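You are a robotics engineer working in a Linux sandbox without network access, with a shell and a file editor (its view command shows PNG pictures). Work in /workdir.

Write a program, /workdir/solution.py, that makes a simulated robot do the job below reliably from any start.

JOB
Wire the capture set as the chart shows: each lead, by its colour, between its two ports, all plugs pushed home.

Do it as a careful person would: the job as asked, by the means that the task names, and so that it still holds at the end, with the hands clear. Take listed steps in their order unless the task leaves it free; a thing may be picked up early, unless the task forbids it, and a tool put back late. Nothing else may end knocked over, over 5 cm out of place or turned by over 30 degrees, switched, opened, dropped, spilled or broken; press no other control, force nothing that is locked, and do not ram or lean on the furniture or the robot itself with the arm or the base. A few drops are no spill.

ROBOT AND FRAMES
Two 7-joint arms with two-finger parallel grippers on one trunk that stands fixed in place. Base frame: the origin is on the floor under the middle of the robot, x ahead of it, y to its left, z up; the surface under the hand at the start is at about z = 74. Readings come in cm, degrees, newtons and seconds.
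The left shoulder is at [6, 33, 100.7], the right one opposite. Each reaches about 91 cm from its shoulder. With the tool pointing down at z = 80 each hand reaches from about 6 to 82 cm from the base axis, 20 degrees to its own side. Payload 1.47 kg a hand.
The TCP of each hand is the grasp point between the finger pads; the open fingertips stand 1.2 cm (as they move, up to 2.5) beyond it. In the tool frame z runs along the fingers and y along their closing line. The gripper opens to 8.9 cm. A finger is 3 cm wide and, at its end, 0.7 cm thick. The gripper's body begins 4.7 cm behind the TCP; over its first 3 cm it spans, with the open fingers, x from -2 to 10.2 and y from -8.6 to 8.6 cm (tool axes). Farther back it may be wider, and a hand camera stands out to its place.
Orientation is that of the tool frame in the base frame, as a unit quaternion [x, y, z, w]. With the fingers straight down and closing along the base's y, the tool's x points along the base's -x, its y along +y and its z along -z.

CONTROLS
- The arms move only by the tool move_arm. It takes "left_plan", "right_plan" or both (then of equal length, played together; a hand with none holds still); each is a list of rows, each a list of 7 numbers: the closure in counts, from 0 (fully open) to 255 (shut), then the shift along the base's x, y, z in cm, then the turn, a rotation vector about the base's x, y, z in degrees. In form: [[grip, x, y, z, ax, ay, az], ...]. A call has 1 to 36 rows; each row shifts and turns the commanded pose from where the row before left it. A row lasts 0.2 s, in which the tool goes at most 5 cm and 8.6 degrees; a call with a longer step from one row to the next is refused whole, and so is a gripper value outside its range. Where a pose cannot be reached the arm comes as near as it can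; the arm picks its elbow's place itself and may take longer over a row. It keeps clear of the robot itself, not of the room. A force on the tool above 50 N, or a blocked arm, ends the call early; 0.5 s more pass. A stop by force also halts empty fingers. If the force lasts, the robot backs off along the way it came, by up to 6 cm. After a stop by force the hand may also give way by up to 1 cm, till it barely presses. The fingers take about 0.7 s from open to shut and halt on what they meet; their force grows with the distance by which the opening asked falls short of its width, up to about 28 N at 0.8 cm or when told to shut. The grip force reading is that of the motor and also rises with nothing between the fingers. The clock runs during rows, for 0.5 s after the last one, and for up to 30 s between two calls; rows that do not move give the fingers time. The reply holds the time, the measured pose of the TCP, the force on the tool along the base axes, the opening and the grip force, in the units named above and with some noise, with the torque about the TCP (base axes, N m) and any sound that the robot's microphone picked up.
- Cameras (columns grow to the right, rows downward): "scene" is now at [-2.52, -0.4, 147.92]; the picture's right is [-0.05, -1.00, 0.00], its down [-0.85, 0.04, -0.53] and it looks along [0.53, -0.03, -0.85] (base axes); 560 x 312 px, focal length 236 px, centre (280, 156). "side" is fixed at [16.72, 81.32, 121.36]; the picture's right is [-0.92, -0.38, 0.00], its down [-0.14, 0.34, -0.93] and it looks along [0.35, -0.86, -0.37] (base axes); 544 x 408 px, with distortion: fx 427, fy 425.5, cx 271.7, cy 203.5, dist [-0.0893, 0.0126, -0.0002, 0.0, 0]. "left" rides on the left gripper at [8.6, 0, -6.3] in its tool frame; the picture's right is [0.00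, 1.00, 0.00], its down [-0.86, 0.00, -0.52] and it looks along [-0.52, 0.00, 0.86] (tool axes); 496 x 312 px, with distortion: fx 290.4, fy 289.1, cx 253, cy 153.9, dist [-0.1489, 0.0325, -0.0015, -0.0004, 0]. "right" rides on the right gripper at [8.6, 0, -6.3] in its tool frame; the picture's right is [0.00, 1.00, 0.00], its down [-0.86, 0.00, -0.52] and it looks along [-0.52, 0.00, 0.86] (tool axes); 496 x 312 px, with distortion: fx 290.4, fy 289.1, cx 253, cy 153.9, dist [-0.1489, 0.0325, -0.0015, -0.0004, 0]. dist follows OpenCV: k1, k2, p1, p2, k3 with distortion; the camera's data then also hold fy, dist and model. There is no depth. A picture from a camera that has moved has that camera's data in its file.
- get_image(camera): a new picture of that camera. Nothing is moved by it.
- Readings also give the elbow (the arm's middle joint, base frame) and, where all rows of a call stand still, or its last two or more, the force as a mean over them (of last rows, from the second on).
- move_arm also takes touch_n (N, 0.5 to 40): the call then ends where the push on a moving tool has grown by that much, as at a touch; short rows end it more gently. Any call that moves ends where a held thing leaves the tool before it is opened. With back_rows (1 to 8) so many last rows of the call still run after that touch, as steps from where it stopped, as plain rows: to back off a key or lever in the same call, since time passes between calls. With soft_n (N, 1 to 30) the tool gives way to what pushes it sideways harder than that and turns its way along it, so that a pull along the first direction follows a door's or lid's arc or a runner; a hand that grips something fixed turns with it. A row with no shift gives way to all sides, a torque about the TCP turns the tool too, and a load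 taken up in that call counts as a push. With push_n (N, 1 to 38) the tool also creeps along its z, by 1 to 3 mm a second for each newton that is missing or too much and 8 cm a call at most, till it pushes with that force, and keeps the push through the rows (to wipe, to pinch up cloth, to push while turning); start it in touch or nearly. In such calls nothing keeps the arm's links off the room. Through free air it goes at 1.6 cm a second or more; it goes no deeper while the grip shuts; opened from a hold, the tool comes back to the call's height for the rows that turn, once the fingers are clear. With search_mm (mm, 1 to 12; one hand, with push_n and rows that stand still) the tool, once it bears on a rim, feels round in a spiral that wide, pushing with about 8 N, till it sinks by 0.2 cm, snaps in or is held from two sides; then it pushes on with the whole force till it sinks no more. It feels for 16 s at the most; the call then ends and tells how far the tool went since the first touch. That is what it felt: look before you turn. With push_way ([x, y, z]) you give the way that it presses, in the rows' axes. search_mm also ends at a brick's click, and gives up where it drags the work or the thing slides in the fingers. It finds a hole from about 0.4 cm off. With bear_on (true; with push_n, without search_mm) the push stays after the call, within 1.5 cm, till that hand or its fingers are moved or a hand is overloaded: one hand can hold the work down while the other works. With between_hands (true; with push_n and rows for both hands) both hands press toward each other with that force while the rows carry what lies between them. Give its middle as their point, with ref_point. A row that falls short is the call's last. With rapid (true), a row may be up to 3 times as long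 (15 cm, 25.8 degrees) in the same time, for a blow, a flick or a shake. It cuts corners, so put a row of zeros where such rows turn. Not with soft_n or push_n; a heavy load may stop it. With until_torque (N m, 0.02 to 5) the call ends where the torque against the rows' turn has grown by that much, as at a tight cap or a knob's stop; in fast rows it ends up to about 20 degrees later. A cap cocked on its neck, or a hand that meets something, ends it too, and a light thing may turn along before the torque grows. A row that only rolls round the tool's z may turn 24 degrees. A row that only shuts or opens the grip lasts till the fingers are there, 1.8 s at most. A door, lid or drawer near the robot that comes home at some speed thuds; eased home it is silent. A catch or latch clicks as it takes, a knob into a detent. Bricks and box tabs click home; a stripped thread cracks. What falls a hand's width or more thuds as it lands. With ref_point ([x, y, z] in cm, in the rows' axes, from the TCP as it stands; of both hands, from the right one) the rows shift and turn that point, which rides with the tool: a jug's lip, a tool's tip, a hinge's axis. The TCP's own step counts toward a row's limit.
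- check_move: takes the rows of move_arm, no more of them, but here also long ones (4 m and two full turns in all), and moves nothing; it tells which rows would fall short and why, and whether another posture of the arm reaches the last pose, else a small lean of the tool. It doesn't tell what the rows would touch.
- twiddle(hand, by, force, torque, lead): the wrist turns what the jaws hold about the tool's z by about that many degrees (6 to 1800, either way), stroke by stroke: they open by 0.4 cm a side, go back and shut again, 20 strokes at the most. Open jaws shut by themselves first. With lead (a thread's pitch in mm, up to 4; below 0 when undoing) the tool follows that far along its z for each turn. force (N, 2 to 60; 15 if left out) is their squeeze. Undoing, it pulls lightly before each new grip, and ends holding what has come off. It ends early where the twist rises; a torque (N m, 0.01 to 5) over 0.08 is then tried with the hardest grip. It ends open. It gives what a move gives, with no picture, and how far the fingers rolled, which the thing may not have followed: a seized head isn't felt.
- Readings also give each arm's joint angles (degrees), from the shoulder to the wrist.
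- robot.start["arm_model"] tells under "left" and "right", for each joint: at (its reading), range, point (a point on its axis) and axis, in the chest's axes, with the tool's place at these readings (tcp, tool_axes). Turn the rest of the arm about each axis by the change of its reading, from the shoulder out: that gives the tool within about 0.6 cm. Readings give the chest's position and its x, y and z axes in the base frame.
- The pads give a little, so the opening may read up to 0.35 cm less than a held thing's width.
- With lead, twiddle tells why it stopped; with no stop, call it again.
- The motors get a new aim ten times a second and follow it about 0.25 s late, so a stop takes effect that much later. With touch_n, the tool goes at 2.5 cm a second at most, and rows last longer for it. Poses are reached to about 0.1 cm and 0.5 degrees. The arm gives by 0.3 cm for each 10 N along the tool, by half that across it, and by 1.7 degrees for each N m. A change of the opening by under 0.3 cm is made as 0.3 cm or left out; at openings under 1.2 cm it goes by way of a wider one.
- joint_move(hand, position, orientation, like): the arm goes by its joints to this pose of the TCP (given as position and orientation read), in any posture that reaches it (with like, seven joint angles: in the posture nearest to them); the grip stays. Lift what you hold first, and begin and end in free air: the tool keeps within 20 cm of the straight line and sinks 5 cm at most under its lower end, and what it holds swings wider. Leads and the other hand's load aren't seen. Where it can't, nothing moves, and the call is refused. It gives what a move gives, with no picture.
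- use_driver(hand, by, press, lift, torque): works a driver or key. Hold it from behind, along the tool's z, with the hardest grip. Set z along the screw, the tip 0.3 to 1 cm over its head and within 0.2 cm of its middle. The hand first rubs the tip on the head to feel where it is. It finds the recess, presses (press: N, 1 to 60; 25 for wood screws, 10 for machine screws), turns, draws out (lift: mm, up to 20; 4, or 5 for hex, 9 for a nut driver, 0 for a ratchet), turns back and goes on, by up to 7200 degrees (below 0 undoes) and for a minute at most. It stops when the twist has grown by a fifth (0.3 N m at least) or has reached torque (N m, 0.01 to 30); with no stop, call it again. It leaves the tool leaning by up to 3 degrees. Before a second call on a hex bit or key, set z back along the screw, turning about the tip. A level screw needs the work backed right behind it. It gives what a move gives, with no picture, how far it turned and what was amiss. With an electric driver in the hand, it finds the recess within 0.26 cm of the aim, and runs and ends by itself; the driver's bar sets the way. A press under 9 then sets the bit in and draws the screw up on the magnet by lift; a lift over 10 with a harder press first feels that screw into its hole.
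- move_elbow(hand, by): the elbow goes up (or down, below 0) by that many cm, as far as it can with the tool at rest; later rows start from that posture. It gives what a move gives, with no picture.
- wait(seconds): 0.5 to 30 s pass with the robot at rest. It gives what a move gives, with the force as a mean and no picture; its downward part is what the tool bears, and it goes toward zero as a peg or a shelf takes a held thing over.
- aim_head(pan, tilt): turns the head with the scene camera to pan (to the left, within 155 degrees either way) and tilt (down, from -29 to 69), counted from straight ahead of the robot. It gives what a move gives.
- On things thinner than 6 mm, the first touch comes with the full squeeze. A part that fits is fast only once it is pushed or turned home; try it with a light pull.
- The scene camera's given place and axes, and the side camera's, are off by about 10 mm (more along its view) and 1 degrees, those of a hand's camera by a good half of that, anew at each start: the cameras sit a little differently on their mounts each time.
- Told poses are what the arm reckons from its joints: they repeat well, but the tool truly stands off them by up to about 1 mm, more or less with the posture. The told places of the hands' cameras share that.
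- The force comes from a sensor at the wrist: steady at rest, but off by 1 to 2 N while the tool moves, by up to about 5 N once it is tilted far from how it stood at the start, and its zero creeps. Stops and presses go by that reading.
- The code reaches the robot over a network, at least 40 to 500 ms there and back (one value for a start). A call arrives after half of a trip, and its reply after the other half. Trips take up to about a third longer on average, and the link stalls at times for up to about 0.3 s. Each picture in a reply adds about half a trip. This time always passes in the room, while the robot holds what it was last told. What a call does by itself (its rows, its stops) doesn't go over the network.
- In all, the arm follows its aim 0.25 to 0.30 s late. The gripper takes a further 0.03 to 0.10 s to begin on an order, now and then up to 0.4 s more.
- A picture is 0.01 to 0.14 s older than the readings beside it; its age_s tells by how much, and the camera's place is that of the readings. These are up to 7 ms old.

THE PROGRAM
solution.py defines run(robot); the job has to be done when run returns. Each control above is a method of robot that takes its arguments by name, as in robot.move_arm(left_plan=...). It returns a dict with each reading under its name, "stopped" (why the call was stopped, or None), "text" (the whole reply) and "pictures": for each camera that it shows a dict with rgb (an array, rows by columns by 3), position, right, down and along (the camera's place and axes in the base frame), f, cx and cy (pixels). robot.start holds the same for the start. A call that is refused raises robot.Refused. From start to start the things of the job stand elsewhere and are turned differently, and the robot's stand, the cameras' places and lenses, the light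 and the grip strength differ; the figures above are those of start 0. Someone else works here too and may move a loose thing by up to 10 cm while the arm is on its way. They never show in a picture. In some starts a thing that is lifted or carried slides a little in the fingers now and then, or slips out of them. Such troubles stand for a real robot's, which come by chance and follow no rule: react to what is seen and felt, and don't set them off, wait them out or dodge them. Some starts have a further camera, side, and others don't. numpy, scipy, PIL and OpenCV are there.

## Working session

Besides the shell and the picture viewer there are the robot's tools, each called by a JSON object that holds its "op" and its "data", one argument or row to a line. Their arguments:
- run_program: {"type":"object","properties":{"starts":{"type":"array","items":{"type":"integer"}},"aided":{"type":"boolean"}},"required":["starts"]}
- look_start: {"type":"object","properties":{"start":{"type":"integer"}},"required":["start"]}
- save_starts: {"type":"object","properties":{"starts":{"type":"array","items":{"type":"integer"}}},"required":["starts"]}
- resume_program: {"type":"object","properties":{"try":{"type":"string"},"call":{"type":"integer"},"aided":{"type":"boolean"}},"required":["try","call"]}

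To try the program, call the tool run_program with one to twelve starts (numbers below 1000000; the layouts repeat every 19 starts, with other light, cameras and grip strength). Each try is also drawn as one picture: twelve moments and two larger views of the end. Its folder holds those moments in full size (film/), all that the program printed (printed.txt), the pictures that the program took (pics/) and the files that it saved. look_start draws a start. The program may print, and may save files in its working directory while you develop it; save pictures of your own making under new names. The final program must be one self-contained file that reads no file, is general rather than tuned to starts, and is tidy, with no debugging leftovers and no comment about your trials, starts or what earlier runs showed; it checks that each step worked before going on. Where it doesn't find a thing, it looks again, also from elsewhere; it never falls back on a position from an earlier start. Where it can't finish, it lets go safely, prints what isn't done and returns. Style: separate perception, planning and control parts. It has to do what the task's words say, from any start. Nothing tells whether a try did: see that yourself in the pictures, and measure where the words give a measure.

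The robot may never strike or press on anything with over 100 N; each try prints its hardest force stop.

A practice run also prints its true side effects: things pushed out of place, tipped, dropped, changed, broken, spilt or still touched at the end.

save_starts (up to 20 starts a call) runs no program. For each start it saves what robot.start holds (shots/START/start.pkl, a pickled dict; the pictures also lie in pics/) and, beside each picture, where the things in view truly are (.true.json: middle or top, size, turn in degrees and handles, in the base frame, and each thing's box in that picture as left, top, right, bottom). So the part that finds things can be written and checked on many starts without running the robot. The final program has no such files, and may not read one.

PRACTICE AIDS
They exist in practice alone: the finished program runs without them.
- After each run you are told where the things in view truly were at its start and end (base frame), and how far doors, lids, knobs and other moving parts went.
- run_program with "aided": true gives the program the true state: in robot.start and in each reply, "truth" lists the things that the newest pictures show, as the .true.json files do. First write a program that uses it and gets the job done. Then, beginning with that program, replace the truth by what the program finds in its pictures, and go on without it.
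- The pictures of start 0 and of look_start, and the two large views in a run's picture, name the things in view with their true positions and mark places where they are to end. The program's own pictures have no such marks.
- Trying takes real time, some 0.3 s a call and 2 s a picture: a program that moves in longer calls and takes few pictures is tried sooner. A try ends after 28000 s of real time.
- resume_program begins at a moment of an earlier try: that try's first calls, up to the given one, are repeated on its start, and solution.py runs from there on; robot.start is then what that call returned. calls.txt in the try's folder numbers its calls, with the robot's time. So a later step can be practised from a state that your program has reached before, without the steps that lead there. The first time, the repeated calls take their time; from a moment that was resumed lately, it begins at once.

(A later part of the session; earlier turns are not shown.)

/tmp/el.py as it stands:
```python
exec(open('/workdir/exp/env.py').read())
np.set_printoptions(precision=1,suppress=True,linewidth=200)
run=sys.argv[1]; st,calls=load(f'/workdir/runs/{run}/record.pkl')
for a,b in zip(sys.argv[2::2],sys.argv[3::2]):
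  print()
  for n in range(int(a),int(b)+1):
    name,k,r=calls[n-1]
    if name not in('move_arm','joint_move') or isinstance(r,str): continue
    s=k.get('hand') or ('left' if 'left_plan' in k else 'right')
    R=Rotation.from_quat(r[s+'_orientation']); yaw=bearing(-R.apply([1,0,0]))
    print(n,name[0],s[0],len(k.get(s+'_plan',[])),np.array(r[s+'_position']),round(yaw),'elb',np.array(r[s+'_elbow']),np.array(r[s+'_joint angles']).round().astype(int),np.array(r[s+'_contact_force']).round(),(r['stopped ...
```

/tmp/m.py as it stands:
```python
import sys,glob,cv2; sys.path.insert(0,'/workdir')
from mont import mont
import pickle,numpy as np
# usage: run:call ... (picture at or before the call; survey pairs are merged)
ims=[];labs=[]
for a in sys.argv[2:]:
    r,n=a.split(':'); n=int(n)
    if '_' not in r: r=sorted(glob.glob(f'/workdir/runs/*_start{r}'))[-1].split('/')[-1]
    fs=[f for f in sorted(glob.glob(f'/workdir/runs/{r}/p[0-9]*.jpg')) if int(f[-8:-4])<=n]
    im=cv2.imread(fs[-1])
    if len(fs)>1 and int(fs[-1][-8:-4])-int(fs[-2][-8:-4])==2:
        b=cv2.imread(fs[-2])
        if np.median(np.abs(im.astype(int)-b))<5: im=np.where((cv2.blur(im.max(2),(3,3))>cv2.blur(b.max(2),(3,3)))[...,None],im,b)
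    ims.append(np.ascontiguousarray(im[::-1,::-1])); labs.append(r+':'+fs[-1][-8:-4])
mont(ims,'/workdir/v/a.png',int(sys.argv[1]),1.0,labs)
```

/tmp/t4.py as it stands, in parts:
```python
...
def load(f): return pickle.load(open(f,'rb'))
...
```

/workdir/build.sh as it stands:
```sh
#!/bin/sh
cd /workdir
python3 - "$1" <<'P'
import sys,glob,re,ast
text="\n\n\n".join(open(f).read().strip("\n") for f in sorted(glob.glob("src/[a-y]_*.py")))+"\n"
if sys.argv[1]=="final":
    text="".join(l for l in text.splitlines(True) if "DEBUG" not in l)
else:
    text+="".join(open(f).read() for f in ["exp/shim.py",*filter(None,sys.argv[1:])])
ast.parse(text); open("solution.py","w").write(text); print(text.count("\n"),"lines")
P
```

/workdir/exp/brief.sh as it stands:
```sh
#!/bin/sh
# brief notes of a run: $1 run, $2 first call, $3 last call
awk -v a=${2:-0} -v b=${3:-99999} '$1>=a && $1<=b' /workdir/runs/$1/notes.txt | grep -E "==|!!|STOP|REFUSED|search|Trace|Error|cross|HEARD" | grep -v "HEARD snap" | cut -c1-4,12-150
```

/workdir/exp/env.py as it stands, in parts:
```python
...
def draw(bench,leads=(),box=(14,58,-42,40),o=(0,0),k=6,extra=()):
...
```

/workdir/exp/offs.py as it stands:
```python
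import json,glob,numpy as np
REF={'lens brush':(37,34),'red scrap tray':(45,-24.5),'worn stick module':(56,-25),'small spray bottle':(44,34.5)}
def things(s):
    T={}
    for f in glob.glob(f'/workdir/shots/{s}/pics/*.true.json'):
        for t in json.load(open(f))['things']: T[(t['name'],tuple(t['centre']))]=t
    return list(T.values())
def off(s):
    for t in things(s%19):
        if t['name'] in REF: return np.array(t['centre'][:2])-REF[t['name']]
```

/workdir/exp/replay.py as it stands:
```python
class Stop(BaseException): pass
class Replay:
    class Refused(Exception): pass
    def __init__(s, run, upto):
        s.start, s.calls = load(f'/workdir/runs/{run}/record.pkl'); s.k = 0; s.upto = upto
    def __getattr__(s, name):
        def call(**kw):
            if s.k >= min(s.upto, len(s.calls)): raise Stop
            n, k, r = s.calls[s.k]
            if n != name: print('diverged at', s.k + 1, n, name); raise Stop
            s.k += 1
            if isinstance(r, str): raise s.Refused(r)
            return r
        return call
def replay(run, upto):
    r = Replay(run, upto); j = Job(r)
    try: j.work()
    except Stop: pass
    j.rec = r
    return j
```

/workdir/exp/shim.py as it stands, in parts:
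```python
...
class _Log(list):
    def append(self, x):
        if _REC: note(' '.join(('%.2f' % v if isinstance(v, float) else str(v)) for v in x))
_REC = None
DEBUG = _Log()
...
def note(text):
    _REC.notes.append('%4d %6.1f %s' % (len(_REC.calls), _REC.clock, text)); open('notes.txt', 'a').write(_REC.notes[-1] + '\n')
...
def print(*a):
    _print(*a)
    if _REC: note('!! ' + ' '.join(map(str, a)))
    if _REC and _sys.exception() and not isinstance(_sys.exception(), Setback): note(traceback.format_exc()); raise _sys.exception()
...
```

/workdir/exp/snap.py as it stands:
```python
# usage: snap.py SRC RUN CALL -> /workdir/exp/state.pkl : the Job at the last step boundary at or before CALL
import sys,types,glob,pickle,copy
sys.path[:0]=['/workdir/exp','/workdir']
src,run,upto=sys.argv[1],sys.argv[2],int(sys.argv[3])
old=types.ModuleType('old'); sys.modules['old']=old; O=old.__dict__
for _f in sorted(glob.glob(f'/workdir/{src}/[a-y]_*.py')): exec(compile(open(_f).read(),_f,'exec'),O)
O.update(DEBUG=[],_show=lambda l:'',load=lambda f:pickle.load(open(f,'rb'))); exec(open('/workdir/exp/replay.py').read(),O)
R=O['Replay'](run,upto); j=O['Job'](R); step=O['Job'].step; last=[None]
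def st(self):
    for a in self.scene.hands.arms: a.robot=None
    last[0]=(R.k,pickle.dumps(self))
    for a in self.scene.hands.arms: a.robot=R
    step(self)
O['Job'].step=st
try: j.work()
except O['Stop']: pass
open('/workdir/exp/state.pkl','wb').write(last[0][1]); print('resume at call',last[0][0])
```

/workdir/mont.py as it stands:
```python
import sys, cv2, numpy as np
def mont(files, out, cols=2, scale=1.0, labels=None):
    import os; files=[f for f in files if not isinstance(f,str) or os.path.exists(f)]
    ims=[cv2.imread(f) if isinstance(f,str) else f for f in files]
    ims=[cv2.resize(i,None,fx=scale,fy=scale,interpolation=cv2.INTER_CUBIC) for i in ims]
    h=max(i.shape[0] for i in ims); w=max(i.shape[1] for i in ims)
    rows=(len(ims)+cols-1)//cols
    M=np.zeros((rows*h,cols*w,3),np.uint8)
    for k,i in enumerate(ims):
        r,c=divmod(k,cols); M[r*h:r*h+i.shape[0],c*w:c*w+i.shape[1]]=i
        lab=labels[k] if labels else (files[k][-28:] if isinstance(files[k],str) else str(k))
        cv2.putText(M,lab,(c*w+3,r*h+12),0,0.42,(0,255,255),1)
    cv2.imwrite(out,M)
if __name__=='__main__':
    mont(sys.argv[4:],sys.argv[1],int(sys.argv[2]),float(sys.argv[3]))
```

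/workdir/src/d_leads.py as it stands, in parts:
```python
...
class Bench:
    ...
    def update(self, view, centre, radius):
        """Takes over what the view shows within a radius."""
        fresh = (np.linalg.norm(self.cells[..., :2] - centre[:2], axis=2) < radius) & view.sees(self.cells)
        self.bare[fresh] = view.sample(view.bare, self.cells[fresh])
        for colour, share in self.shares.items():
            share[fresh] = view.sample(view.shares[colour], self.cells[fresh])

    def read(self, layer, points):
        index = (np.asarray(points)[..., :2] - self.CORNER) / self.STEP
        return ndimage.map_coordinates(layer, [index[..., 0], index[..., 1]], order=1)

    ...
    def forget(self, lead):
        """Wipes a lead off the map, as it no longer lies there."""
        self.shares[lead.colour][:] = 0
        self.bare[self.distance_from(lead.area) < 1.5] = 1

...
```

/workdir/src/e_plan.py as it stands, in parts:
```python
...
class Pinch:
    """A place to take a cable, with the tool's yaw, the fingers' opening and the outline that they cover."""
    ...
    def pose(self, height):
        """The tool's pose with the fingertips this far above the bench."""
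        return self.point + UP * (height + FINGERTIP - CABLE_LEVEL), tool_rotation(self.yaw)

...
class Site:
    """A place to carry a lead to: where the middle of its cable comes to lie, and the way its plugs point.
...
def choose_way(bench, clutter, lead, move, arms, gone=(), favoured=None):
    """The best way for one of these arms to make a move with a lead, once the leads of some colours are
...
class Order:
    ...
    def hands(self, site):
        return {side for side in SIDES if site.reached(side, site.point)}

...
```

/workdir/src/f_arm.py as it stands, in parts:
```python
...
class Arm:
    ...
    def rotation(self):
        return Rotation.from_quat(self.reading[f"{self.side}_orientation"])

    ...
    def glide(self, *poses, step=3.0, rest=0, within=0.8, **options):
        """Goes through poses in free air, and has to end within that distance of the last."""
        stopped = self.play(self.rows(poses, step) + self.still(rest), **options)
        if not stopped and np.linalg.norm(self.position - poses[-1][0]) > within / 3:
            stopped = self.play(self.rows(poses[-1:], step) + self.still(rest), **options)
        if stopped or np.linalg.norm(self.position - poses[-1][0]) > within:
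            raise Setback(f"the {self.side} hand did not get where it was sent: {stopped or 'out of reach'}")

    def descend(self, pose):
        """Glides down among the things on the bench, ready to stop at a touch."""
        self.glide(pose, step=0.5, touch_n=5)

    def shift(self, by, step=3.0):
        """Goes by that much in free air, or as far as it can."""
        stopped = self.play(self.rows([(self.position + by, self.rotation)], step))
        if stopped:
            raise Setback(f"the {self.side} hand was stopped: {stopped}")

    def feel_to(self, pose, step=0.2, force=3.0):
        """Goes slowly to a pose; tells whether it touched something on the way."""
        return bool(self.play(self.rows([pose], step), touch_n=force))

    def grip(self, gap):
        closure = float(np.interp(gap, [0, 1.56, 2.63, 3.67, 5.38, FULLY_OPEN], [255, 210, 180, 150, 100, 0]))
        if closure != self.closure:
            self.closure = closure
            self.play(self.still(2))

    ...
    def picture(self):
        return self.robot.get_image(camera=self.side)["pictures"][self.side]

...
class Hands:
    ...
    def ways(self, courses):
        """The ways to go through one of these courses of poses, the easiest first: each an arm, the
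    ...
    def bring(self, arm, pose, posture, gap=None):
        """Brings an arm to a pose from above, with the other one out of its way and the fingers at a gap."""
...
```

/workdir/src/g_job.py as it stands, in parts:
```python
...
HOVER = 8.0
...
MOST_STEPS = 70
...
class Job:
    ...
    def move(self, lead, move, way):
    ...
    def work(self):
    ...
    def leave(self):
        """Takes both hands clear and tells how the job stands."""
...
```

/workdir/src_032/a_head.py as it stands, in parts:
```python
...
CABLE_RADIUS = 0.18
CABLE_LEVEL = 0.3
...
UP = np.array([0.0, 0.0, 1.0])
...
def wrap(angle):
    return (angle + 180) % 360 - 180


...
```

View /workdir/v/a.png

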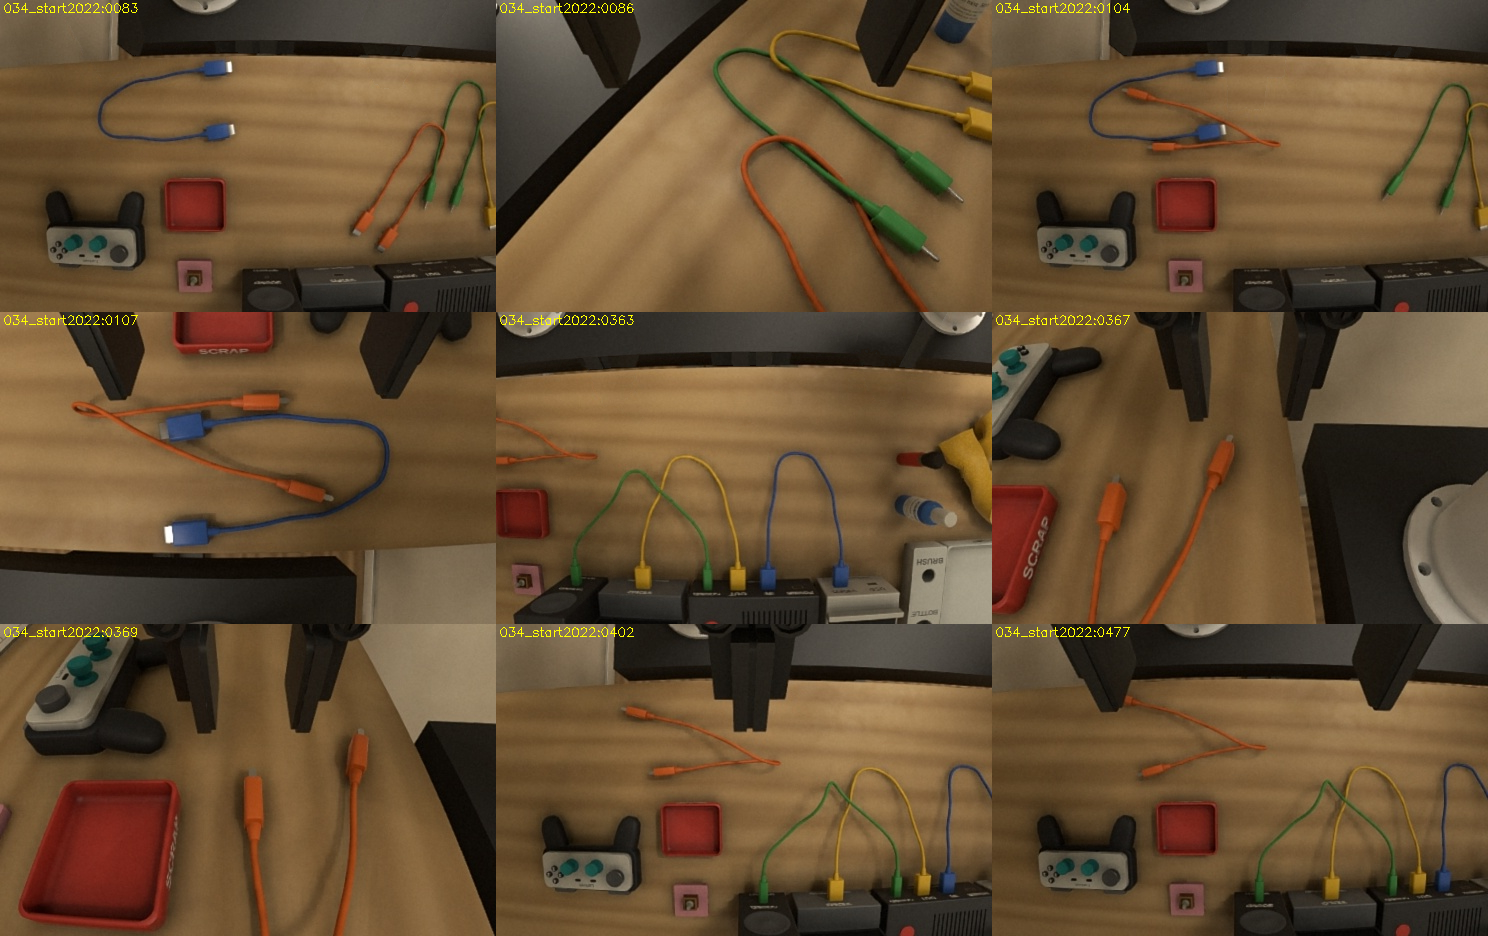

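```bash
cd /workdir; cp -r src src_034; cat > /tmp/g4.py <<'E'
import sys,types,glob,pickle,copy
sys.path[:0]=['/workdir/exp','/workdir']
import numpy as np
np.set_printoptions(precision=1,suppress=True,linewidth=200)
for run in sys.argv[1:]:
    src='src_'+run[:3]
    old=types.ModuleType('old'); sys.modules['old']=old; O=old.__dict__
    for _f in sorted(glob.glob(f'/workdir/{src}/[a-y]_*.py')): exec(compile(open(_f).read(),_f,'exec'),O)
    O.update(DEBUG=[],_show=lambda l:'',load=lambda f:pickle.load(open(f,'rb')),print=lambda *a:None); exec(open('/workdir/exp/replay.py').read(),O)
    R=O['Replay'](run,99999); j=O['Job'](R); out=[]; cur={}
    tc=O['take_cable']; ml=O['move_lead']; sv=O['Scene'].survey
    def take_cable(arm,pinch):
        l=j.scene.leads[cur['colour']]; cur.update(pinch=(pinch.point,pinch.yaw,pinch.off_middle),before=(l.cable,[(p.centre,p.yaw) for p in l.plugs],l.inward),side=arm.side,k0=R.k)
        tc(arm,pinch); cur['gap']=arm.gap
    def move_lead(scene,lead,move,way):
        cur.clear(); cur.update(colour=lead.colour,run=run)
        ml(scene,lead,move,way)
        if isinstance(move,O['Site']):
            a=[a for a in scene.hands.arms if a.side==cur['side']][0]
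            cur.update(site=(move.point,move.yaw),endyaw=O['bearing'](a.rotation.apply([-1,0,0])),done=True)
    def survey(self,y):
        sv(self,y)
        if cur.get('done'):
            l=self.leads.get(cur['colour'])
            cur.update(k1=R.k,after=l and (l.cable,[(p.centre,p.yaw) for p in l.plugs],l.is_looped)); out.append(dict(cur)); cur.clear()
    O['take_cable']=take_cable; O['move_lead']=move_lead; O['Scene'].survey=survey
    try: j.work()
    except O['Stop']: pass
    pickle.dump(out,open(f'/workdir/exp/moves_{run}.pkl','wb')); print(run,len(out),R.k,len(R.calls),flush=True)
E
ls runs | grep -E "^(027|032|034)" > /tmp/rl.txt; (head -18 /tmp/rl.txt | xargs python3 /tmp/g4.py > /tmp/g4a.txt 2>&1 &); (tail -18 /tmp/rl.txt | xargs python3 /tmp/g4.py > /tmp/g4b.txt 2>&1 &); exp/brief.sh 034_start2024 | cut -c1-150; exp/brief.sh 034_start2018 | cut -c1-100
```

```text
  55 cross ('green', 'orange') {('green', 'orange')}
  55 == MOVE b~-16,4
  76 == MOVE b@22,-12,0
 103 == MOVE b@26,-48,90
 124 == MOVE g@22,-18,0
 146 == PLUG green [ 39.  -23.4] -24 -> -24.4
 178 == PLUG green [ 38.8 -14.8] 36 -> -5.1
 210 == MOVE y@22,-12,0
 231 == PLUG orange [34.4  2.2] 6 -> 18.4
 262 == PLUG orange [36.  -1.6] -72 -> 7.6
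 292 == MOVE y@22,10,0
 313 == PLUG yellow [39.6  5.4] -6 -> -14.3
 343 == PLUG yellow [38.2 12.2] 60 -> -0.9
 372 == MOVE b@22,10,0
 396 == PLUG blue [40.2  7.6] 6 -> 3.4
 407 STOP stopped in row 2 (right hand): the force on the tool passed its limit at 50 N (the readings are from after the stop); the commanded p
 409 STOP stopped in row 5 (right hand): the held thing left the tool; the commanded pose is now the measured one
 409 !! Setback: the right hand did not get where it was sent: stopped in row 2 (right hand): the force on the tool passed its limit at 50 N (t
 410 HEARD pop
 417 == MOVE b@22,8,0
 438 == MOVE b@22,10,0
 458 == PLUG blue [39.2 15.2] -6 -> 13.7
 489 == PLUG blue [40.1  4. ] -24 -> 3.4
 513 == INSPECT
 528 !! Setback: the orange plug is not in its port.
 535 == PLUG orange [48.1  8. ] -12 -> 7.6
 560 == INSPECT
 596 !! Done: all plugs were seen home in their ports.
  55 cross ('green', 'yellow') {('green', 'yellow')}
  55 == MOVE g@27,-16,-90
  84 == MOVE b@22,-7,0
 104 == MOVE o@22,15,0
 125 == MOVE y~16,4
 149 cross ('orange', 'yellow') set()
 149 == MOVE y@22,3,0
 156 REFUSED joint_move it found no way there; nothing moved
 158 REFUSED joint_move it found no way there; nothing moved
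 158 !! Setback: the right arm found no way.
 168 cross ('orange', 'yellow') set()
 168 == MOVE y~-16,4
 193 cross ('orange', 'yellow') set()
 193 == MOVE y~0,4
 211 REFUSED joint_move it found no way there; nothing moved
 220 cross ('orange', 'yellow') set()
 220 == MOVE y@22,3,0
 244 == MOVE o@22,21,0
 265 == PLUG orange [39.1 25.8] 0 -> 33.4
 295 == PLUG orange [40.5 16.5] -42 -> 22.5
 326 == PLUG yellow [38.9  6.3] -12 -> 14.2
 356 == PLUG yellow [40.2 -0.4] -42 -> 0.8
 385 == MOVE b@22,13,0
 406 == MOVE b@22,-7,0
 429 == MOVE b@22,3,0
 450 == PLUG blue [39.   7.6] -6 -> 28.6
 482 == PLUG blue [37.8  0.8] -72 -> 18.4
 512 == MOVE g@22,3,0
 532 == MOVE g@22,-7,0
 552 == MOVE g@22,3,0
 572 == PLUG green [39.5  5.4] -6 -> 10.0
 604 == PLUG green [39.5 -2.9] -42 -> -9.4
 630 == INSPECT
 665 !! Done: all plugs were seen home in their ports.
```

```bash
cd /workdir; awk '$1>=390 && $1<=420' runs/034_start2024/notes.txt | cut -c1-200; python3 /tmp/el.py 034_start2024 397 412;  python3 /tmp/m.py 3 2024:396 2024:400 2024:402 2024:417 2024:528 2024:535
```

```text
 396  791.6 survey b:[[39, 14, -6], [40, 8, 6]]
 396  791.6 4.95 16 B
 396  791.6 == PLUG blue [40.2  7.6] 6 -> 3.4
 402  803.6 stereo -13 0.00
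 402  803.6 fit right [39.68  7.44 74.51] 7.07 0.09 [-0.52 -0.16  0.  ]
 406  813.6 gap 2.08 0.28
 407  814.7 STOP stopped in row 2 (right hand): the force on the tool passed its limit at 50 N (the readings are from after the stop); the commanded pose is now the measured one
 409  818.4 STOP stopped in row 5 (right hand): the held thing left the tool; the commanded pose is now the measured one
 409  818.4 !! Setback: the right hand did not get where it was sent: stopped in row 2 (right hand): the force on the tool passed its limit at 50 N (the readings are from after the stop); the commande
 410  819.4 HEARD pop
 417  831.6 survey b:[[40, 14, 6], [41, 7, 18]]
 417  831.6 3.88 22 b@22,8,0 B
 417  831.6 == MOVE b@22,8,0
 420  836.3 pinch right [22.92  6.32 74.21] 96.66 2.20 0.00 -0.30

397 m r 2 [ 27.4   2.8 105.9] -180 elb [  5.8 -38.9 129.9] [ 83 -22  -6 130 -39  68  91] [ 1. -0.  2.] 
398 j r 0 [40.8 -5.4 92.9] 6 elb [  8.1 -31.6 130.4] [  46   -5   -6  130   -4   51 -144] [-0. -0.  1.] 
399 m r 4 [40.8 -5.4 86.7] 6 elb [ 10.3 -29.4 129.9] [  45    1   -6  135   -4   40 -144] [ 0. -0.  1.] 
401 m r 6 [39.5  7.5 84.7] 6 elb [ 15.1 -22.8 127.2] [  46   17    6  117   -8   43 -129] [-0. -0.  1.] 
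403 m r 13 [38.9  7.3 78.6] 7 elb [ 17.  -20.9 125.6] [  46   23    6  120  -10   34 -127] [-0. -0.  1.] 
404 m r 8 [39.   7.3 77. ] 7 elb [ 17.6 -20.3 125. ] [  46   25    6  120  -11   31 -127] [ 0. -0.  2.] stopped in row 8 (right hand): the force
405 m r 1 [39.   7.3 77. ] 7 elb [ 17.6 -20.3 125. ] [  46   25    6  120  -11   31 -127] [ 0. -1.  2.] 
406 m r 2 [39.   7.3 77. ] 7 elb [ 17.6 -20.3 125. ] [  46   25    6  120  -11   31 -127] [-0.  1.  2.] 
407 m r 4 [38.9  7.2 77.1] 7 elb [ 17.5 -20.4 125.1] [  46   25    6  121  -11   31 -127] [ 0. -0.  2.] stopped in row 2 (right hand): the force
408 m r 4 [38.9  7.3 77.1] 7 elb [ 17.5 -20.3 125. ] [  46   25    6  121  -11   31 -127] [ 0. -0.  1.] 
409 m r 10 [39.1  7.2 83.7] 7 elb [ 15.3 -23.1 127.2] [  44   17    8  119   -9   40 -129] [-0.  0.  1.] stopped in row 5 (right hand): the held 
410 m r 1 [39.1  7.2 83.7] 7 elb [ 15.3 -23.  127.2] [  44   17    8  119   -9   40 -129] [-0.  0.  1.] 
411 m r 2 [39.1  7.2 83.7] 7 elb [ 15.3 -23.  127.2] [  44   17    8  119   -9   40 -129] [ 0. -0.  1.] 
412 m r 5 [39.1  7.1 92.9] 7 elb [ 12.5 -25.8 128.8] [  43    9   10  114   -6   54 -131] [ 0. -0.  1.] 
```

View /workdir/v/a.png

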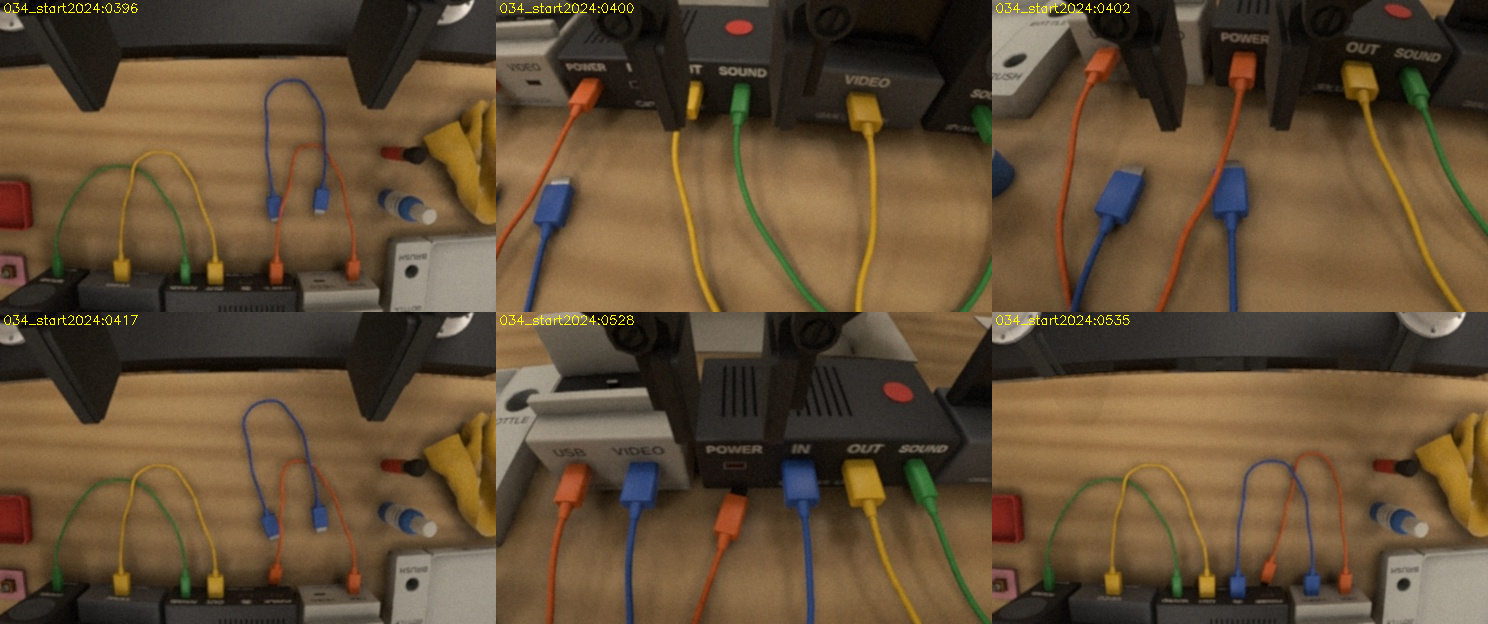

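```bash
cd /workdir; sleep 420; cat /tmp/g4a.txt /tmp/g4b.txt
```

```text
027_start55 4 422 424
027_start57 12 2498 2498
027_start58 5 474 476
027_start59 4 435 437
027_start61 5 484 486
032_start1043 6 501 503
032_start1053 8 577 579
032_start1055 4 528 528
032_start1063 8 559 561
032_start1065 10 599 601
032_start1067 11 630 632
034_start2014 4 421 423
```

```bash
cd /workdir; sleep 560; cat /tmp/g4a.txt /tmp/g4b.txt | wc -l
```

```text
25
```

```bash
cd /workdir; cat > /tmp/g5.py <<'E'
exec(open('/workdir/exp/env.py').read())
np.set_printoptions(precision=1,suppress=True,linewidth=200)
rows=[]
for f in sorted(glob.glob('/workdir/exp/moves_*.pkl')):
    for m in load(f):
        if m['run']=='027_start57': continue
        p,yaw,offm=m['pinch']; cable,plugs,inw=m['before']; sp,sy=m['site']
        slant=wrap(inw-yaw); used=wrap(sy-m['endyaw'])
        if not m['after']: rows.append((abs(abs(slant)-90),m['run'],m['k0'],m['colour'],offm,slant,used,'LOST')); continue
        c,pl,looped=m['after']
        loc=lambda q: Rotation.from_euler('z',-sy,degrees=True).apply(q-sp)
        a,b=sorted([(loc(q),wrap(y-sy)) for q,y in pl],key=lambda t:t[0][1])
        k=len(c)//2; w=np.linalg.norm(c[k-16]-c[k+16])
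        rows.append((abs(abs(slant)-90),m['run'],m['k0'],m['colour'],offm,slant,used,'%5.1f %5.1f %4d | %5.1f %5.1f %4d  w %.1f %s'%(*a[0][:2],a[1],*b[0][:2],b[1],w,'LOOPED' if looped else ''),w,looped))
print(len(rows))
for r in sorted(rows,key=lambda r:-r[0]):
    if r[0]>22 or len(r)<9 or r[8]<3.5 or r[9]: print('%-14s %4d %-6s off %.2f slant %4d used %4d  %s'%r[1:8])
E
python3 /tmp/g5.py
```

```text
173
034_start2022   141 green  off 2.75 slant  173 used  129   16.9   5.1   18 |  15.1   7.8   24  w 2.3 
034_start2024   215 yellow off 3.00 slant -161 used -129   16.2  -6.6  -30 |  16.2  -1.4  -42  w 5.9 
032_start1053    95 blue   off 3.00 slant  -20 used  -49   17.7   0.3   18 |  16.3   5.7   18  w 5.7 
027_start58     106 yellow off 3.00 slant  -25 used  -49   17.4   0.4   18 |  16.6   4.3   12  w 5.4 
027_start69      68 green  off 2.75 slant -154 used -130   17.5  -4.2  -12 |  17.5  -0.4  -18  w 5.2 
034_start2024    87 blue   off 3.00 slant -152 used -129   17.2  -4.8  -12 |  17.5   0.0  -24  w 5.6 
032_start1067    77 green  off 2.75 slant  150 used  129   17.4  -0.2   24 |  17.3   5.2   18  w 5.8 
032_start1067   123 yellow off 2.50 slant   34 used   50   17.2  -5.3  -18 |  16.8   2.9  -18  w 6.1 
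032_start1055    65 yellow off 2.25 slant -144 used -129   16.4  -6.0  -24 |  16.0   0.9  -36  w 5.9 
034_start2022    88 orange off 2.25 slant -142 used -129   17.2  -5.8  -18 |  13.4   1.8   -6  w 5.0 LOOPED
032_start1063   119 yellow off 2.25 slant  -41 used  -50   16.9  -1.3   24 |  16.9   5.1   12  w 5.6 
032_start1053   117 orange off 2.00 slant -138 used -129   17.1  -5.9  -18 |  15.9   2.3  -24  w 6.2 
034_start2024   130 green  off 2.25 slant -134 used -129   17.0  -5.0  -24 |  15.0   2.6  -24  w 6.7 
032_start1065   383 green  off 2.25 slant  131 used  129   16.5  -2.7   24 |  17.7   4.2   18  w 6.0 
027_start65      94 yellow off 1.75 slant  -49 used  -50   16.1  -2.5   18 |  16.9   5.5   18  w 5.9 
032_start1055   298 yellow off 2.00 slant  129 used  129   16.4  -1.3   24 |  17.6   3.7    6  w 6.1 
027_start65     140 orange off 1.75 slant -129 used -128   16.9  -5.7  -18 |  15.2   2.3  -24  w 6.2 
034_start2021   150 yellow off 1.50 slant -128 used -128   16.7  -5.3  -18 |  15.2   0.9  -30  w 6.0 
034_start2016   337 yellow off 2.00 slant  127 used  127   15.6  -3.6   18 |  17.3   4.2   12  w 6.2 
027_start62      62 green  off 1.25 slant -125 used -125   17.3  -4.9  -18 |  15.8  -1.7  -36  w 5.8 
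032_start1055   132 green  off 2.00 slant -124 used -124   16.7  -5.5  -24 |  15.2   2.5  -18  w 6.7 
034_start2020    68 yellow off 1.25 slant  -55 used  -54   16.1  -1.7   18 |  17.0   5.7   12  w 5.9 
027_start55      88 blue   off 1.25 slant  122 used  122   16.3  -3.1   12 |  17.4   5.4   12  w 6.1 
027_start67     128 green  off 1.75 slant -120 used -120   16.6  -5.8  -24 |  15.2   3.2  -18  w 6.9 
032_start1067   457 green  off 1.25 slant  120 used  120   16.6  -1.2   18 |  16.9   3.4    0  w 5.9 
034_start2019    62 green  off 1.00 slant   60 used   60   17.8  -4.8  -12 |  16.7   2.8  -18  w 6.0 
032_start1065   135 yellow off 1.00 slant  -60 used  -60   17.0  -2.4   18 |  16.8   7.7   24  w 6.0 
034_start2018    88 blue   off 1.25 slant -118 used -119   17.2  -5.0  -12 |  15.9   1.6  -24  w 5.9 
027_start69      89 green  off 1.00 slant -117 used -117   18.0  -3.8    0 |  17.6   1.4  -12  w 5.9 
032_start1065    89 blue   off 1.00 slant  116 used  116   16.9  -2.4   12 |  17.2   5.6   12  w 6.1 
032_start1053   167 yellow off 0.75 slant  116 used  116   16.7  -3.7    6 |  17.8   5.9   12  w 6.0 
034_start2022   119 yellow off 1.25 slant  -64 used  -63   16.5  -2.1   18 |  16.0   6.5   18  w 5.8 
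027_start65      67 blue   off 1.00 slant  -65 used  -65   16.3  -3.1   12 |  17.4   6.1   12  w 6.1 
034_start2019    85 orange off 0.75 slant  113 used  114   16.7  -3.1   12 |  17.6   5.1    6  w 6.0 
034_start2014    69 orange off 1.00 slant -113 used -113   17.4  -5.5  -12 |  16.6   2.9  -18  w 6.1 
034_start2014   172 orange off 1.25 slant   67 used   67   16.7  -4.7   -6 |  16.2   1.1  -24  w 6.0 
032_start1065   403 green  off 1.00 slant  112 used  112   17.4  -0.8   18 |  17.3   4.6    6  w 6.0 
034_start2021   389 green  off 1.25 slant   67 used   67   16.7  -5.0  -12 |  15.2   2.9  -12  w 6.8 
```

```bash
cd /workdir; ls exp exp/* | head -100; ls runs | sed 's/_start.*//' | uniq -c | tr '\n' ' '; grep -il "flip\|upside" exp/*.py /tmp/*.py *.py 2>/dev/null; cat /tmp/g4a.txt /tmp/g4b.txt | wc -l
```

```text
exp/arm0.py
exp/arm1.py
exp/base.py
exp/brief.sh
exp/cal.pkl
exp/cal.py
exp/calls.py
exp/charts.pkl
exp/cross.pkl
exp/e1.py
exp/env.py
exp/geo.py
exp/layouts.pkl
exp/lib.py
exp/lint.py
exp/mounts.pkl
exp/mounts1.0.pkl
exp/mounts1.6.pkl
exp/mounts2.2.pkl
exp/moves_027_start55.pkl
exp/moves_027_start57.pkl
exp/moves_027_start58.pkl
exp/moves_027_start59.pkl
exp/moves_027_start61.pkl
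exp/moves_027_start62.pkl
exp/moves_027_start65.pkl
exp/moves_027_start67.pkl
exp/moves_027_start68.pkl
exp/moves_027_start69.pkl
exp/moves_027_start70.pkl
exp/moves_032_start1043.pkl
exp/moves_032_start1053.pkl
exp/moves_032_start1055.pkl
exp/moves_032_start1063.pkl
exp/moves_032_start1065.pkl
exp/moves_032_start1067.pkl
exp/moves_034_start2014.pkl
exp/moves_034_start2016.pkl
exp/moves_034_start2018.pkl
exp/moves_034_start2019.pkl
exp/moves_034_start2020.pkl
exp/moves_034_start2021.pkl
exp/moves_034_start2022.pkl
exp/moves_034_start2024.pkl
exp/moves_034_start2026.pkl
exp/offs.py
exp/p1.py
exp/picks.py
exp/proto.py
exp/pushes.py
exp/replay.py
exp/resume.py
exp/scenes.py
exp/shim.py
exp/snap.py
exp/state.pkl
exp/state.py
exp/state_014_start14.pkl
exp/state_014_start2.pkl
exp/state_014_start7.pkl
exp/state_014_start8.pkl
exp/surveys.py

exp:
arm0.py
arm1.py
base.py
brief.sh
cal.pkl
cal.py
calls.py
charts.pkl
cross.pkl
e1.py
env.py
geo.py
layouts.pkl
lib.py
lint.py
mounts.pkl
mounts1.0.pkl
mounts1.6.pkl
mounts2.2.pkl
moves_027_start55.pkl
moves_027_start57.pkl
moves_027_start58.pkl
moves_027_start59.pkl
moves_027_start61.pkl
moves_027_start62.pkl
moves_027_start65.pkl
moves_027_start67.pkl
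moves_027_start68.pkl
moves_027_start69.pkl
moves_027_start70.pkl
moves_032_start1043.pkl
moves_032_start1053.pkl
moves_032_start1055.pkl
moves_032_start1063.pkl
moves_032_start1065.pkl
moves_032_start1067.pkl
      1 002       1 003       1 004       1 005       1 006       2 007       4 008      12 009       3 010       1 011       1 012       1 013       8 014       1 015       1 016       1 017       1 018       1 019       3 020       1 021       1 022       1 023      12 024       1 025      12 026      12 027      12 032       1 033      12 034 26
```

```bash
cd /workdir; pkill -f g4.py; python3 exp/snap.py src_034 034_start2022 363; cat > /tmp/g6.py <<'E'
exec(open('/workdir/exp/env.py').read()); exec(open('/workdir/exp/replay.py').read())
np.set_printoptions(precision=2,suppress=True,linewidth=200)
class _U(pickle.Unpickler):
    def find_class(s, m, n): return globals()[n] if m == 'old' else super().find_class(m, n)
j=_U(open('/workdir/exp/state.pkl','rb')).load(); R=Replay('034_start2022',364); R.k=357
for a in j.scene.hands.arms: a.robot=R
sc=j.scene; sc.survey(j.changed_y)
l=sc.leads['orange']; k=len(l.cable)//2
print(len(l.cable)*.25, l.inward, np.flatnonzero(l.looped)[[0,-1]]-k); print(l.cable[k-24:k+25:2,:2].T)
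cv2.imwrite('/workdir/v/a.png',draw(sc.bench,[l],box=(18,45,-40,-5),o=(-5,-10),k=24))
E
python3 /tmp/g6.py
```

```text
resume at call 357
34.5 -90.85022594403254 [-16  36]
[[ 29.24  29.49  29.72  29.95  30.17  30.39  30.61  30.81  30.96  31.    31.    31.    30.93  30.79  30.69  30.82  31.17  31.65  32.06  32.24  32.12  31.82  31.51  31.25  31.07]
 [-29.43 -29.   -28.55 -28.11 -27.66 -27.21 -26.76 -26.3  -25.83 -25.33 -24.83 -24.33 -23.84 -23.36 -22.87 -22.39 -22.05 -21.97 -22.24 -22.69 -23.17 -23.57 -23.96 -24.39 -24.85]]
```

View /workdir/v/a.png

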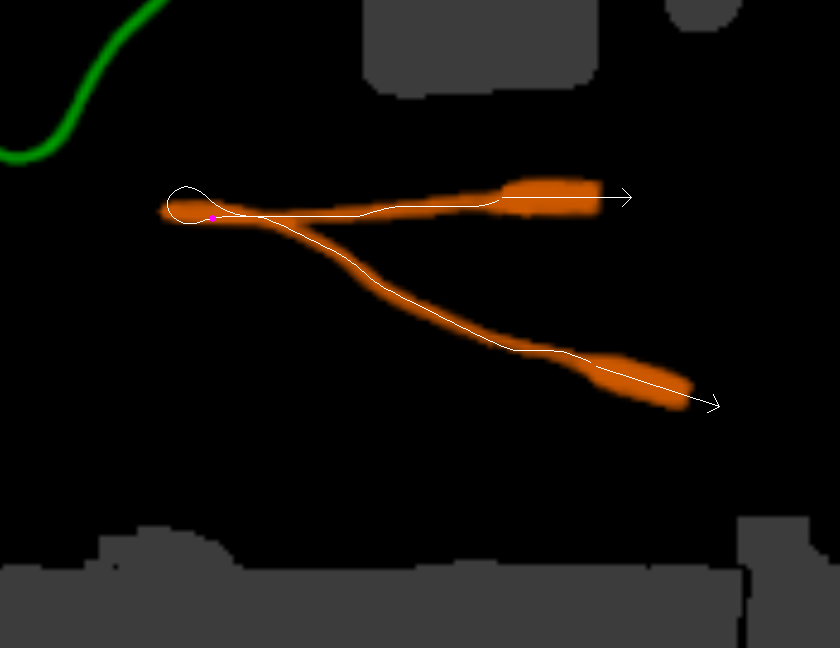

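```bash
cd /workdir; cat > /tmp/x1.py <<'E'
class _U(pickle.Unpickler):
    def find_class(s, m, n): return globals()[n] if m == 'old' else super().find_class(m, n)
def relay(job, lead, pinch, site, slant):
    sc = job.scene
    course = site.course(lead, pinch, wrap(site.yaw - pinch.yaw - slant)); peel, over, lay = course
    arm, _, posture = sc.hands.ways([[pinch.pose(HOVER), pinch.pose(0), peel[-1], *over, *lay[::3]]])[0]
    sc.hands.bring(arm, pinch.pose(HOVER), posture, 2.2); arm.picture()
    arm.descend(pinch.pose(2.5)); arm.feel_to(pinch.pose(-0.5)); arm.shift(UP*0.08); arm.grip(0); note('gap %.2f' % arm.gap); arm.picture()
    sc.forget(lead)
    arm.glide(*peel, step=2, within=4); arm.glide(*over, step=2, rest=4, within=4); arm.picture(); _REC.get_image(camera='scene')
    arm.glide(*lay[:-1], step=1.5, within=2); arm.feel_to(lay[-1], step=0.4, force=6); arm.grip(2.2); arm.shift(UP*3, step=1.5)
def _run(robot):
    job = _U(open('/workdir/exp/state.pkl', 'rb')).load(); sc = job.scene
    for a in sc.hands.arms: a.robot = robot
    sc.survey(job.changed_y); lead = sc.leads['orange']
    pinch = Pinch(np.array([31.2, -23.4, sc.bench.height + CABLE_LEVEL]), YAW, 2.2, None, 2.0, 0)
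    relay(job, lead, pinch, Site(np.array([22, 14, sc.bench.height + CABLE_RADIUS]), 0.0), SLANT)
    job.changed_y = 14
    global MOST_STEPS; MOST_STEPS = 3
    job.work(); job.leave()
E
(echo "YAW, SLANT = 90, -90"; cat /tmp/x1.py) > /tmp/x1a.py; ./build.sh /tmp/x1a.py
```

```text
2159 lines
```

{"op": "resume_program", "data": {
  "try": "034_start2022",
  "call": 357
}}

```text
start 2022: the program ran to its end; ended at 947 s after 121 calls; force stops 0; side effects: none; picture: runs/035_start2022/film.png
truly, at the start (base frame, cm): orange lead middle [35.4, -1.8, 74.4]; orange plug middle [46.1, -6.1, 74.5], turned -124.0 degrees; orange plug middle [43.4, -10.1, 74.5], turned -125.0 degrees; blue lead middle [26.1, -12.9, 74.3]; blue plug middle [37.5, -14.8, 74.6], turned -111.0 degrees; blue plug middle [35.7, -19.2, 74.6], turned -111.0 degrees; yellow lead middle [32.2, 13.0, 74.5]; yellow plug middle [43.2, 17.3, 74.6], turned -79.0 degrees; yellow plug middle [43.5, 12.5, 74.6], turned -79.0 degrees; green lead middle [28.7, 6.3, 74.4]; green plug middle [40.2, 5.3, 74.6], turned -109.0 degrees; green plug middle [39.4, 0.5, 74.6], turned -103.0 degrees; small spray bottle middle [39.0, 24.5, 79.3], turned -90.0 degrees; lens brush middle [32.0, 24.0, 78.4], turned -90.0 degrees; red scrap tray middle [40.0, -34.5, 75.0], turned -90.0 degrees; worn stick module middle [51.0, -35.0, 76.0], turned -90.0 degrees
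truly, at the end (base frame, cm): orange lead middle [39.0, 11.2, 76.8]; orange plug middle [48.9, 7.5, 77.2], turned -90.0 degrees; orange plug middle [48.9, 18.4, 77.1], turned -90.0 degrees; blue lead middle [37.9, 8.4, 75.6]; blue plug middle [48.9, 13.6, 77.2], turned -90.0 degrees; blue plug middle [48.9, 3.3, 77.2], turned -90.0 degrees; yellow lead middle [38.1, -7.6, 75.6]; yellow plug middle [48.9, -0.9, 77.2], turned -90.0 degrees; yellow plug middle [49.0, -14.3, 77.2], turned -90.0 degrees; green lead middle [39.3, -14.6, 76.8]; green plug middle [49.2, -24.5, 77.2], turned -90.0 degrees; green plug middle [49.2, -5.1, 77.2], turned -38.0 degrees
Done: all plugs were seen home in their ports.
end 947.1 121
```

```bash
cd /workdir; grep -v "step\|eased\|seat" runs/035_start2022/notes.txt | cut -c1-160; ls runs/035_start2022/p*.jpg | head -20; python3 - <<'E'
import glob,subprocess
fs=sorted(glob.glob('/workdir/runs/035_start2022/p0*.jpg'))[2:11]
subprocess.run(['python3','/tmp/m.py','3']+['035_start2022:%d'%int(f[-8:-4]) for f in fs])
E
```

```text
   6  754.4 survey o:[[24, -42, -108], [32, -38, -90]]
  14  770.2 gap 0.32
  29  802.6 survey o:[[33, 8, 0], [29, 5, -30]]
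  29  802.6 5.16 1 O
  29  802.6 == PLUG orange [33.   8.4] 0 -> 18.4
  35  814.7 stereo -13 -2.36
  35  814.7 fit right [33.11  8.33 74.54] -2.41 0.02 [ 0.11 -0.07  0.06]
  39  824.7 gap 1.68 0.13
  43  832.9 tilt 0.50 [47.76 18.4  79.48]
  50  842.7 HEARD snap
  51  844.1 felt [-0.16  0.05  0.01] [0. 0. 0.]
  60  858.5 survey o:[[50, 20, 6], [29, 7, -90]]
  60  858.5 == PLUG orange [29.4  6.5] -90 -> 7.5
  66  868.1 stereo -13 0.00
  66  868.1 fit right [29.4   6.29 74.48] -91.51 0.03 [-0.   -0.21  0.  ]
  70  877.3 gap 1.72 0.21
  74  886.2 tilt 0.50 [47.76  7.5  79.56]
  81  896.0 HEARD snap
  82  897.4 felt [-0.12 -0.   -0.02] [0. 0. 0.]
  85  901.2 == INSPECT
 121  947.1 !! Done: all plugs were seen home in their ports.
runs/035_start2022/p0004.jpg
runs/035_start2022/p0006.jpg
runs/035_start2022/p0010.jpg
runs/035_start2022/p0015.jpg
runs/035_start2022/p0018.jpg
runs/035_start2022/p0019.jpg
runs/035_start2022/p0027.jpg
runs/035_start2022/p0029.jpg
runs/035_start2022/p0033.jpg
runs/035_start2022/p0035.jpg
runs/035_start2022/p0054.jpg
runs/035_start2022/p0058.jpg
runs/035_start2022/p0060.jpg
runs/035_start2022/p0064.jpg
runs/035_start2022/p0066.jpg
runs/035_start2022/p0085.jpg
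runs/035_start2022/p0089.jpg
runs/035_start2022/p0094.jpg
runs/035_start2022/p0099.jpg
runs/035_start2022/p0104.jpg
```

View /workdir/v/a.png

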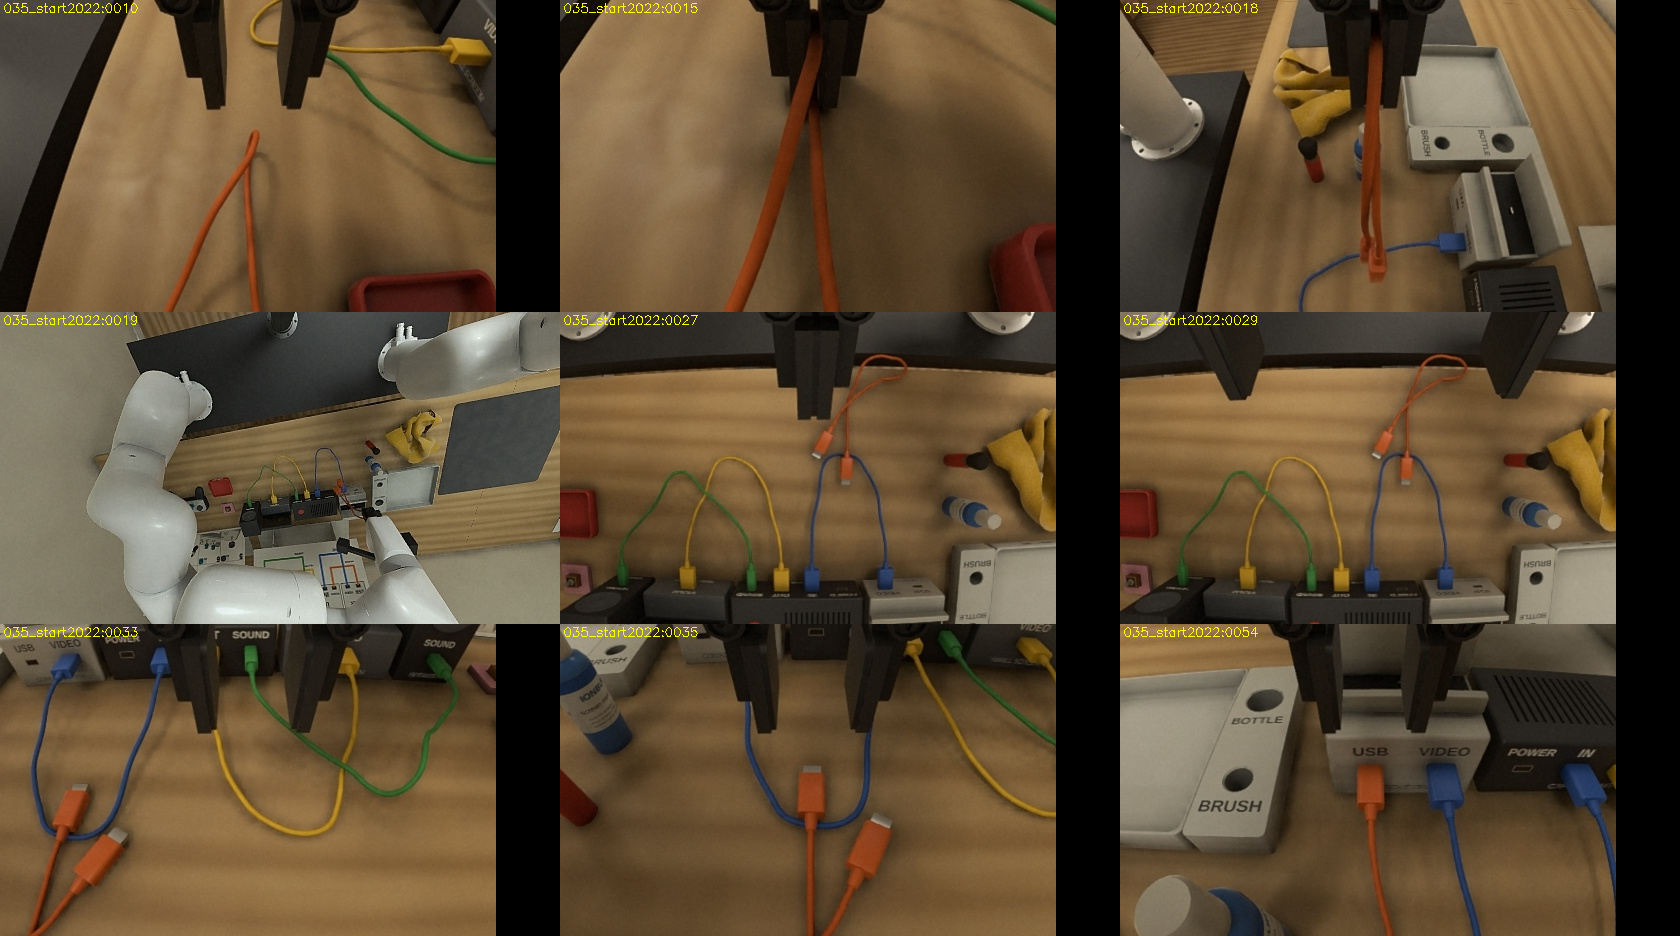

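```bash
cd /workdir; cp exp/state.pkl exp/state_2022_357.pkl; python3 exp/snap.py src_034 034_start2022 282; cat > /tmp/x2.py <<'E'
def _run(robot):
    job = _U(open('/workdir/exp/state.pkl', 'rb')).load(); sc = job.scene
    for a in sc.hands.arms: a.robot = robot
    sc.survey(-40); lead = sc.leads['blue']
    site = Site(np.array([22, 10, sc.bench.height + CABLE_RADIUS]), 0.0)
    way = choose_way(sc.bench, sc.clutter, lead, site, sc.hands.arms)
    slant = wrap(lead.inward - way.pinch.yaw); note('slant %d' % slant)
    relay(job, lead, way.pinch, site, -slant)
    job.changed_y = 10
    global MOST_STEPS; MOST_STEPS = 2
    job.work(); job.leave()
E
cat /tmp/x1.py /tmp/x2.py > /tmp/x2a.py; ./build.sh /tmp/x2a.py
```

```text
resume at call 276
2169 lines
```

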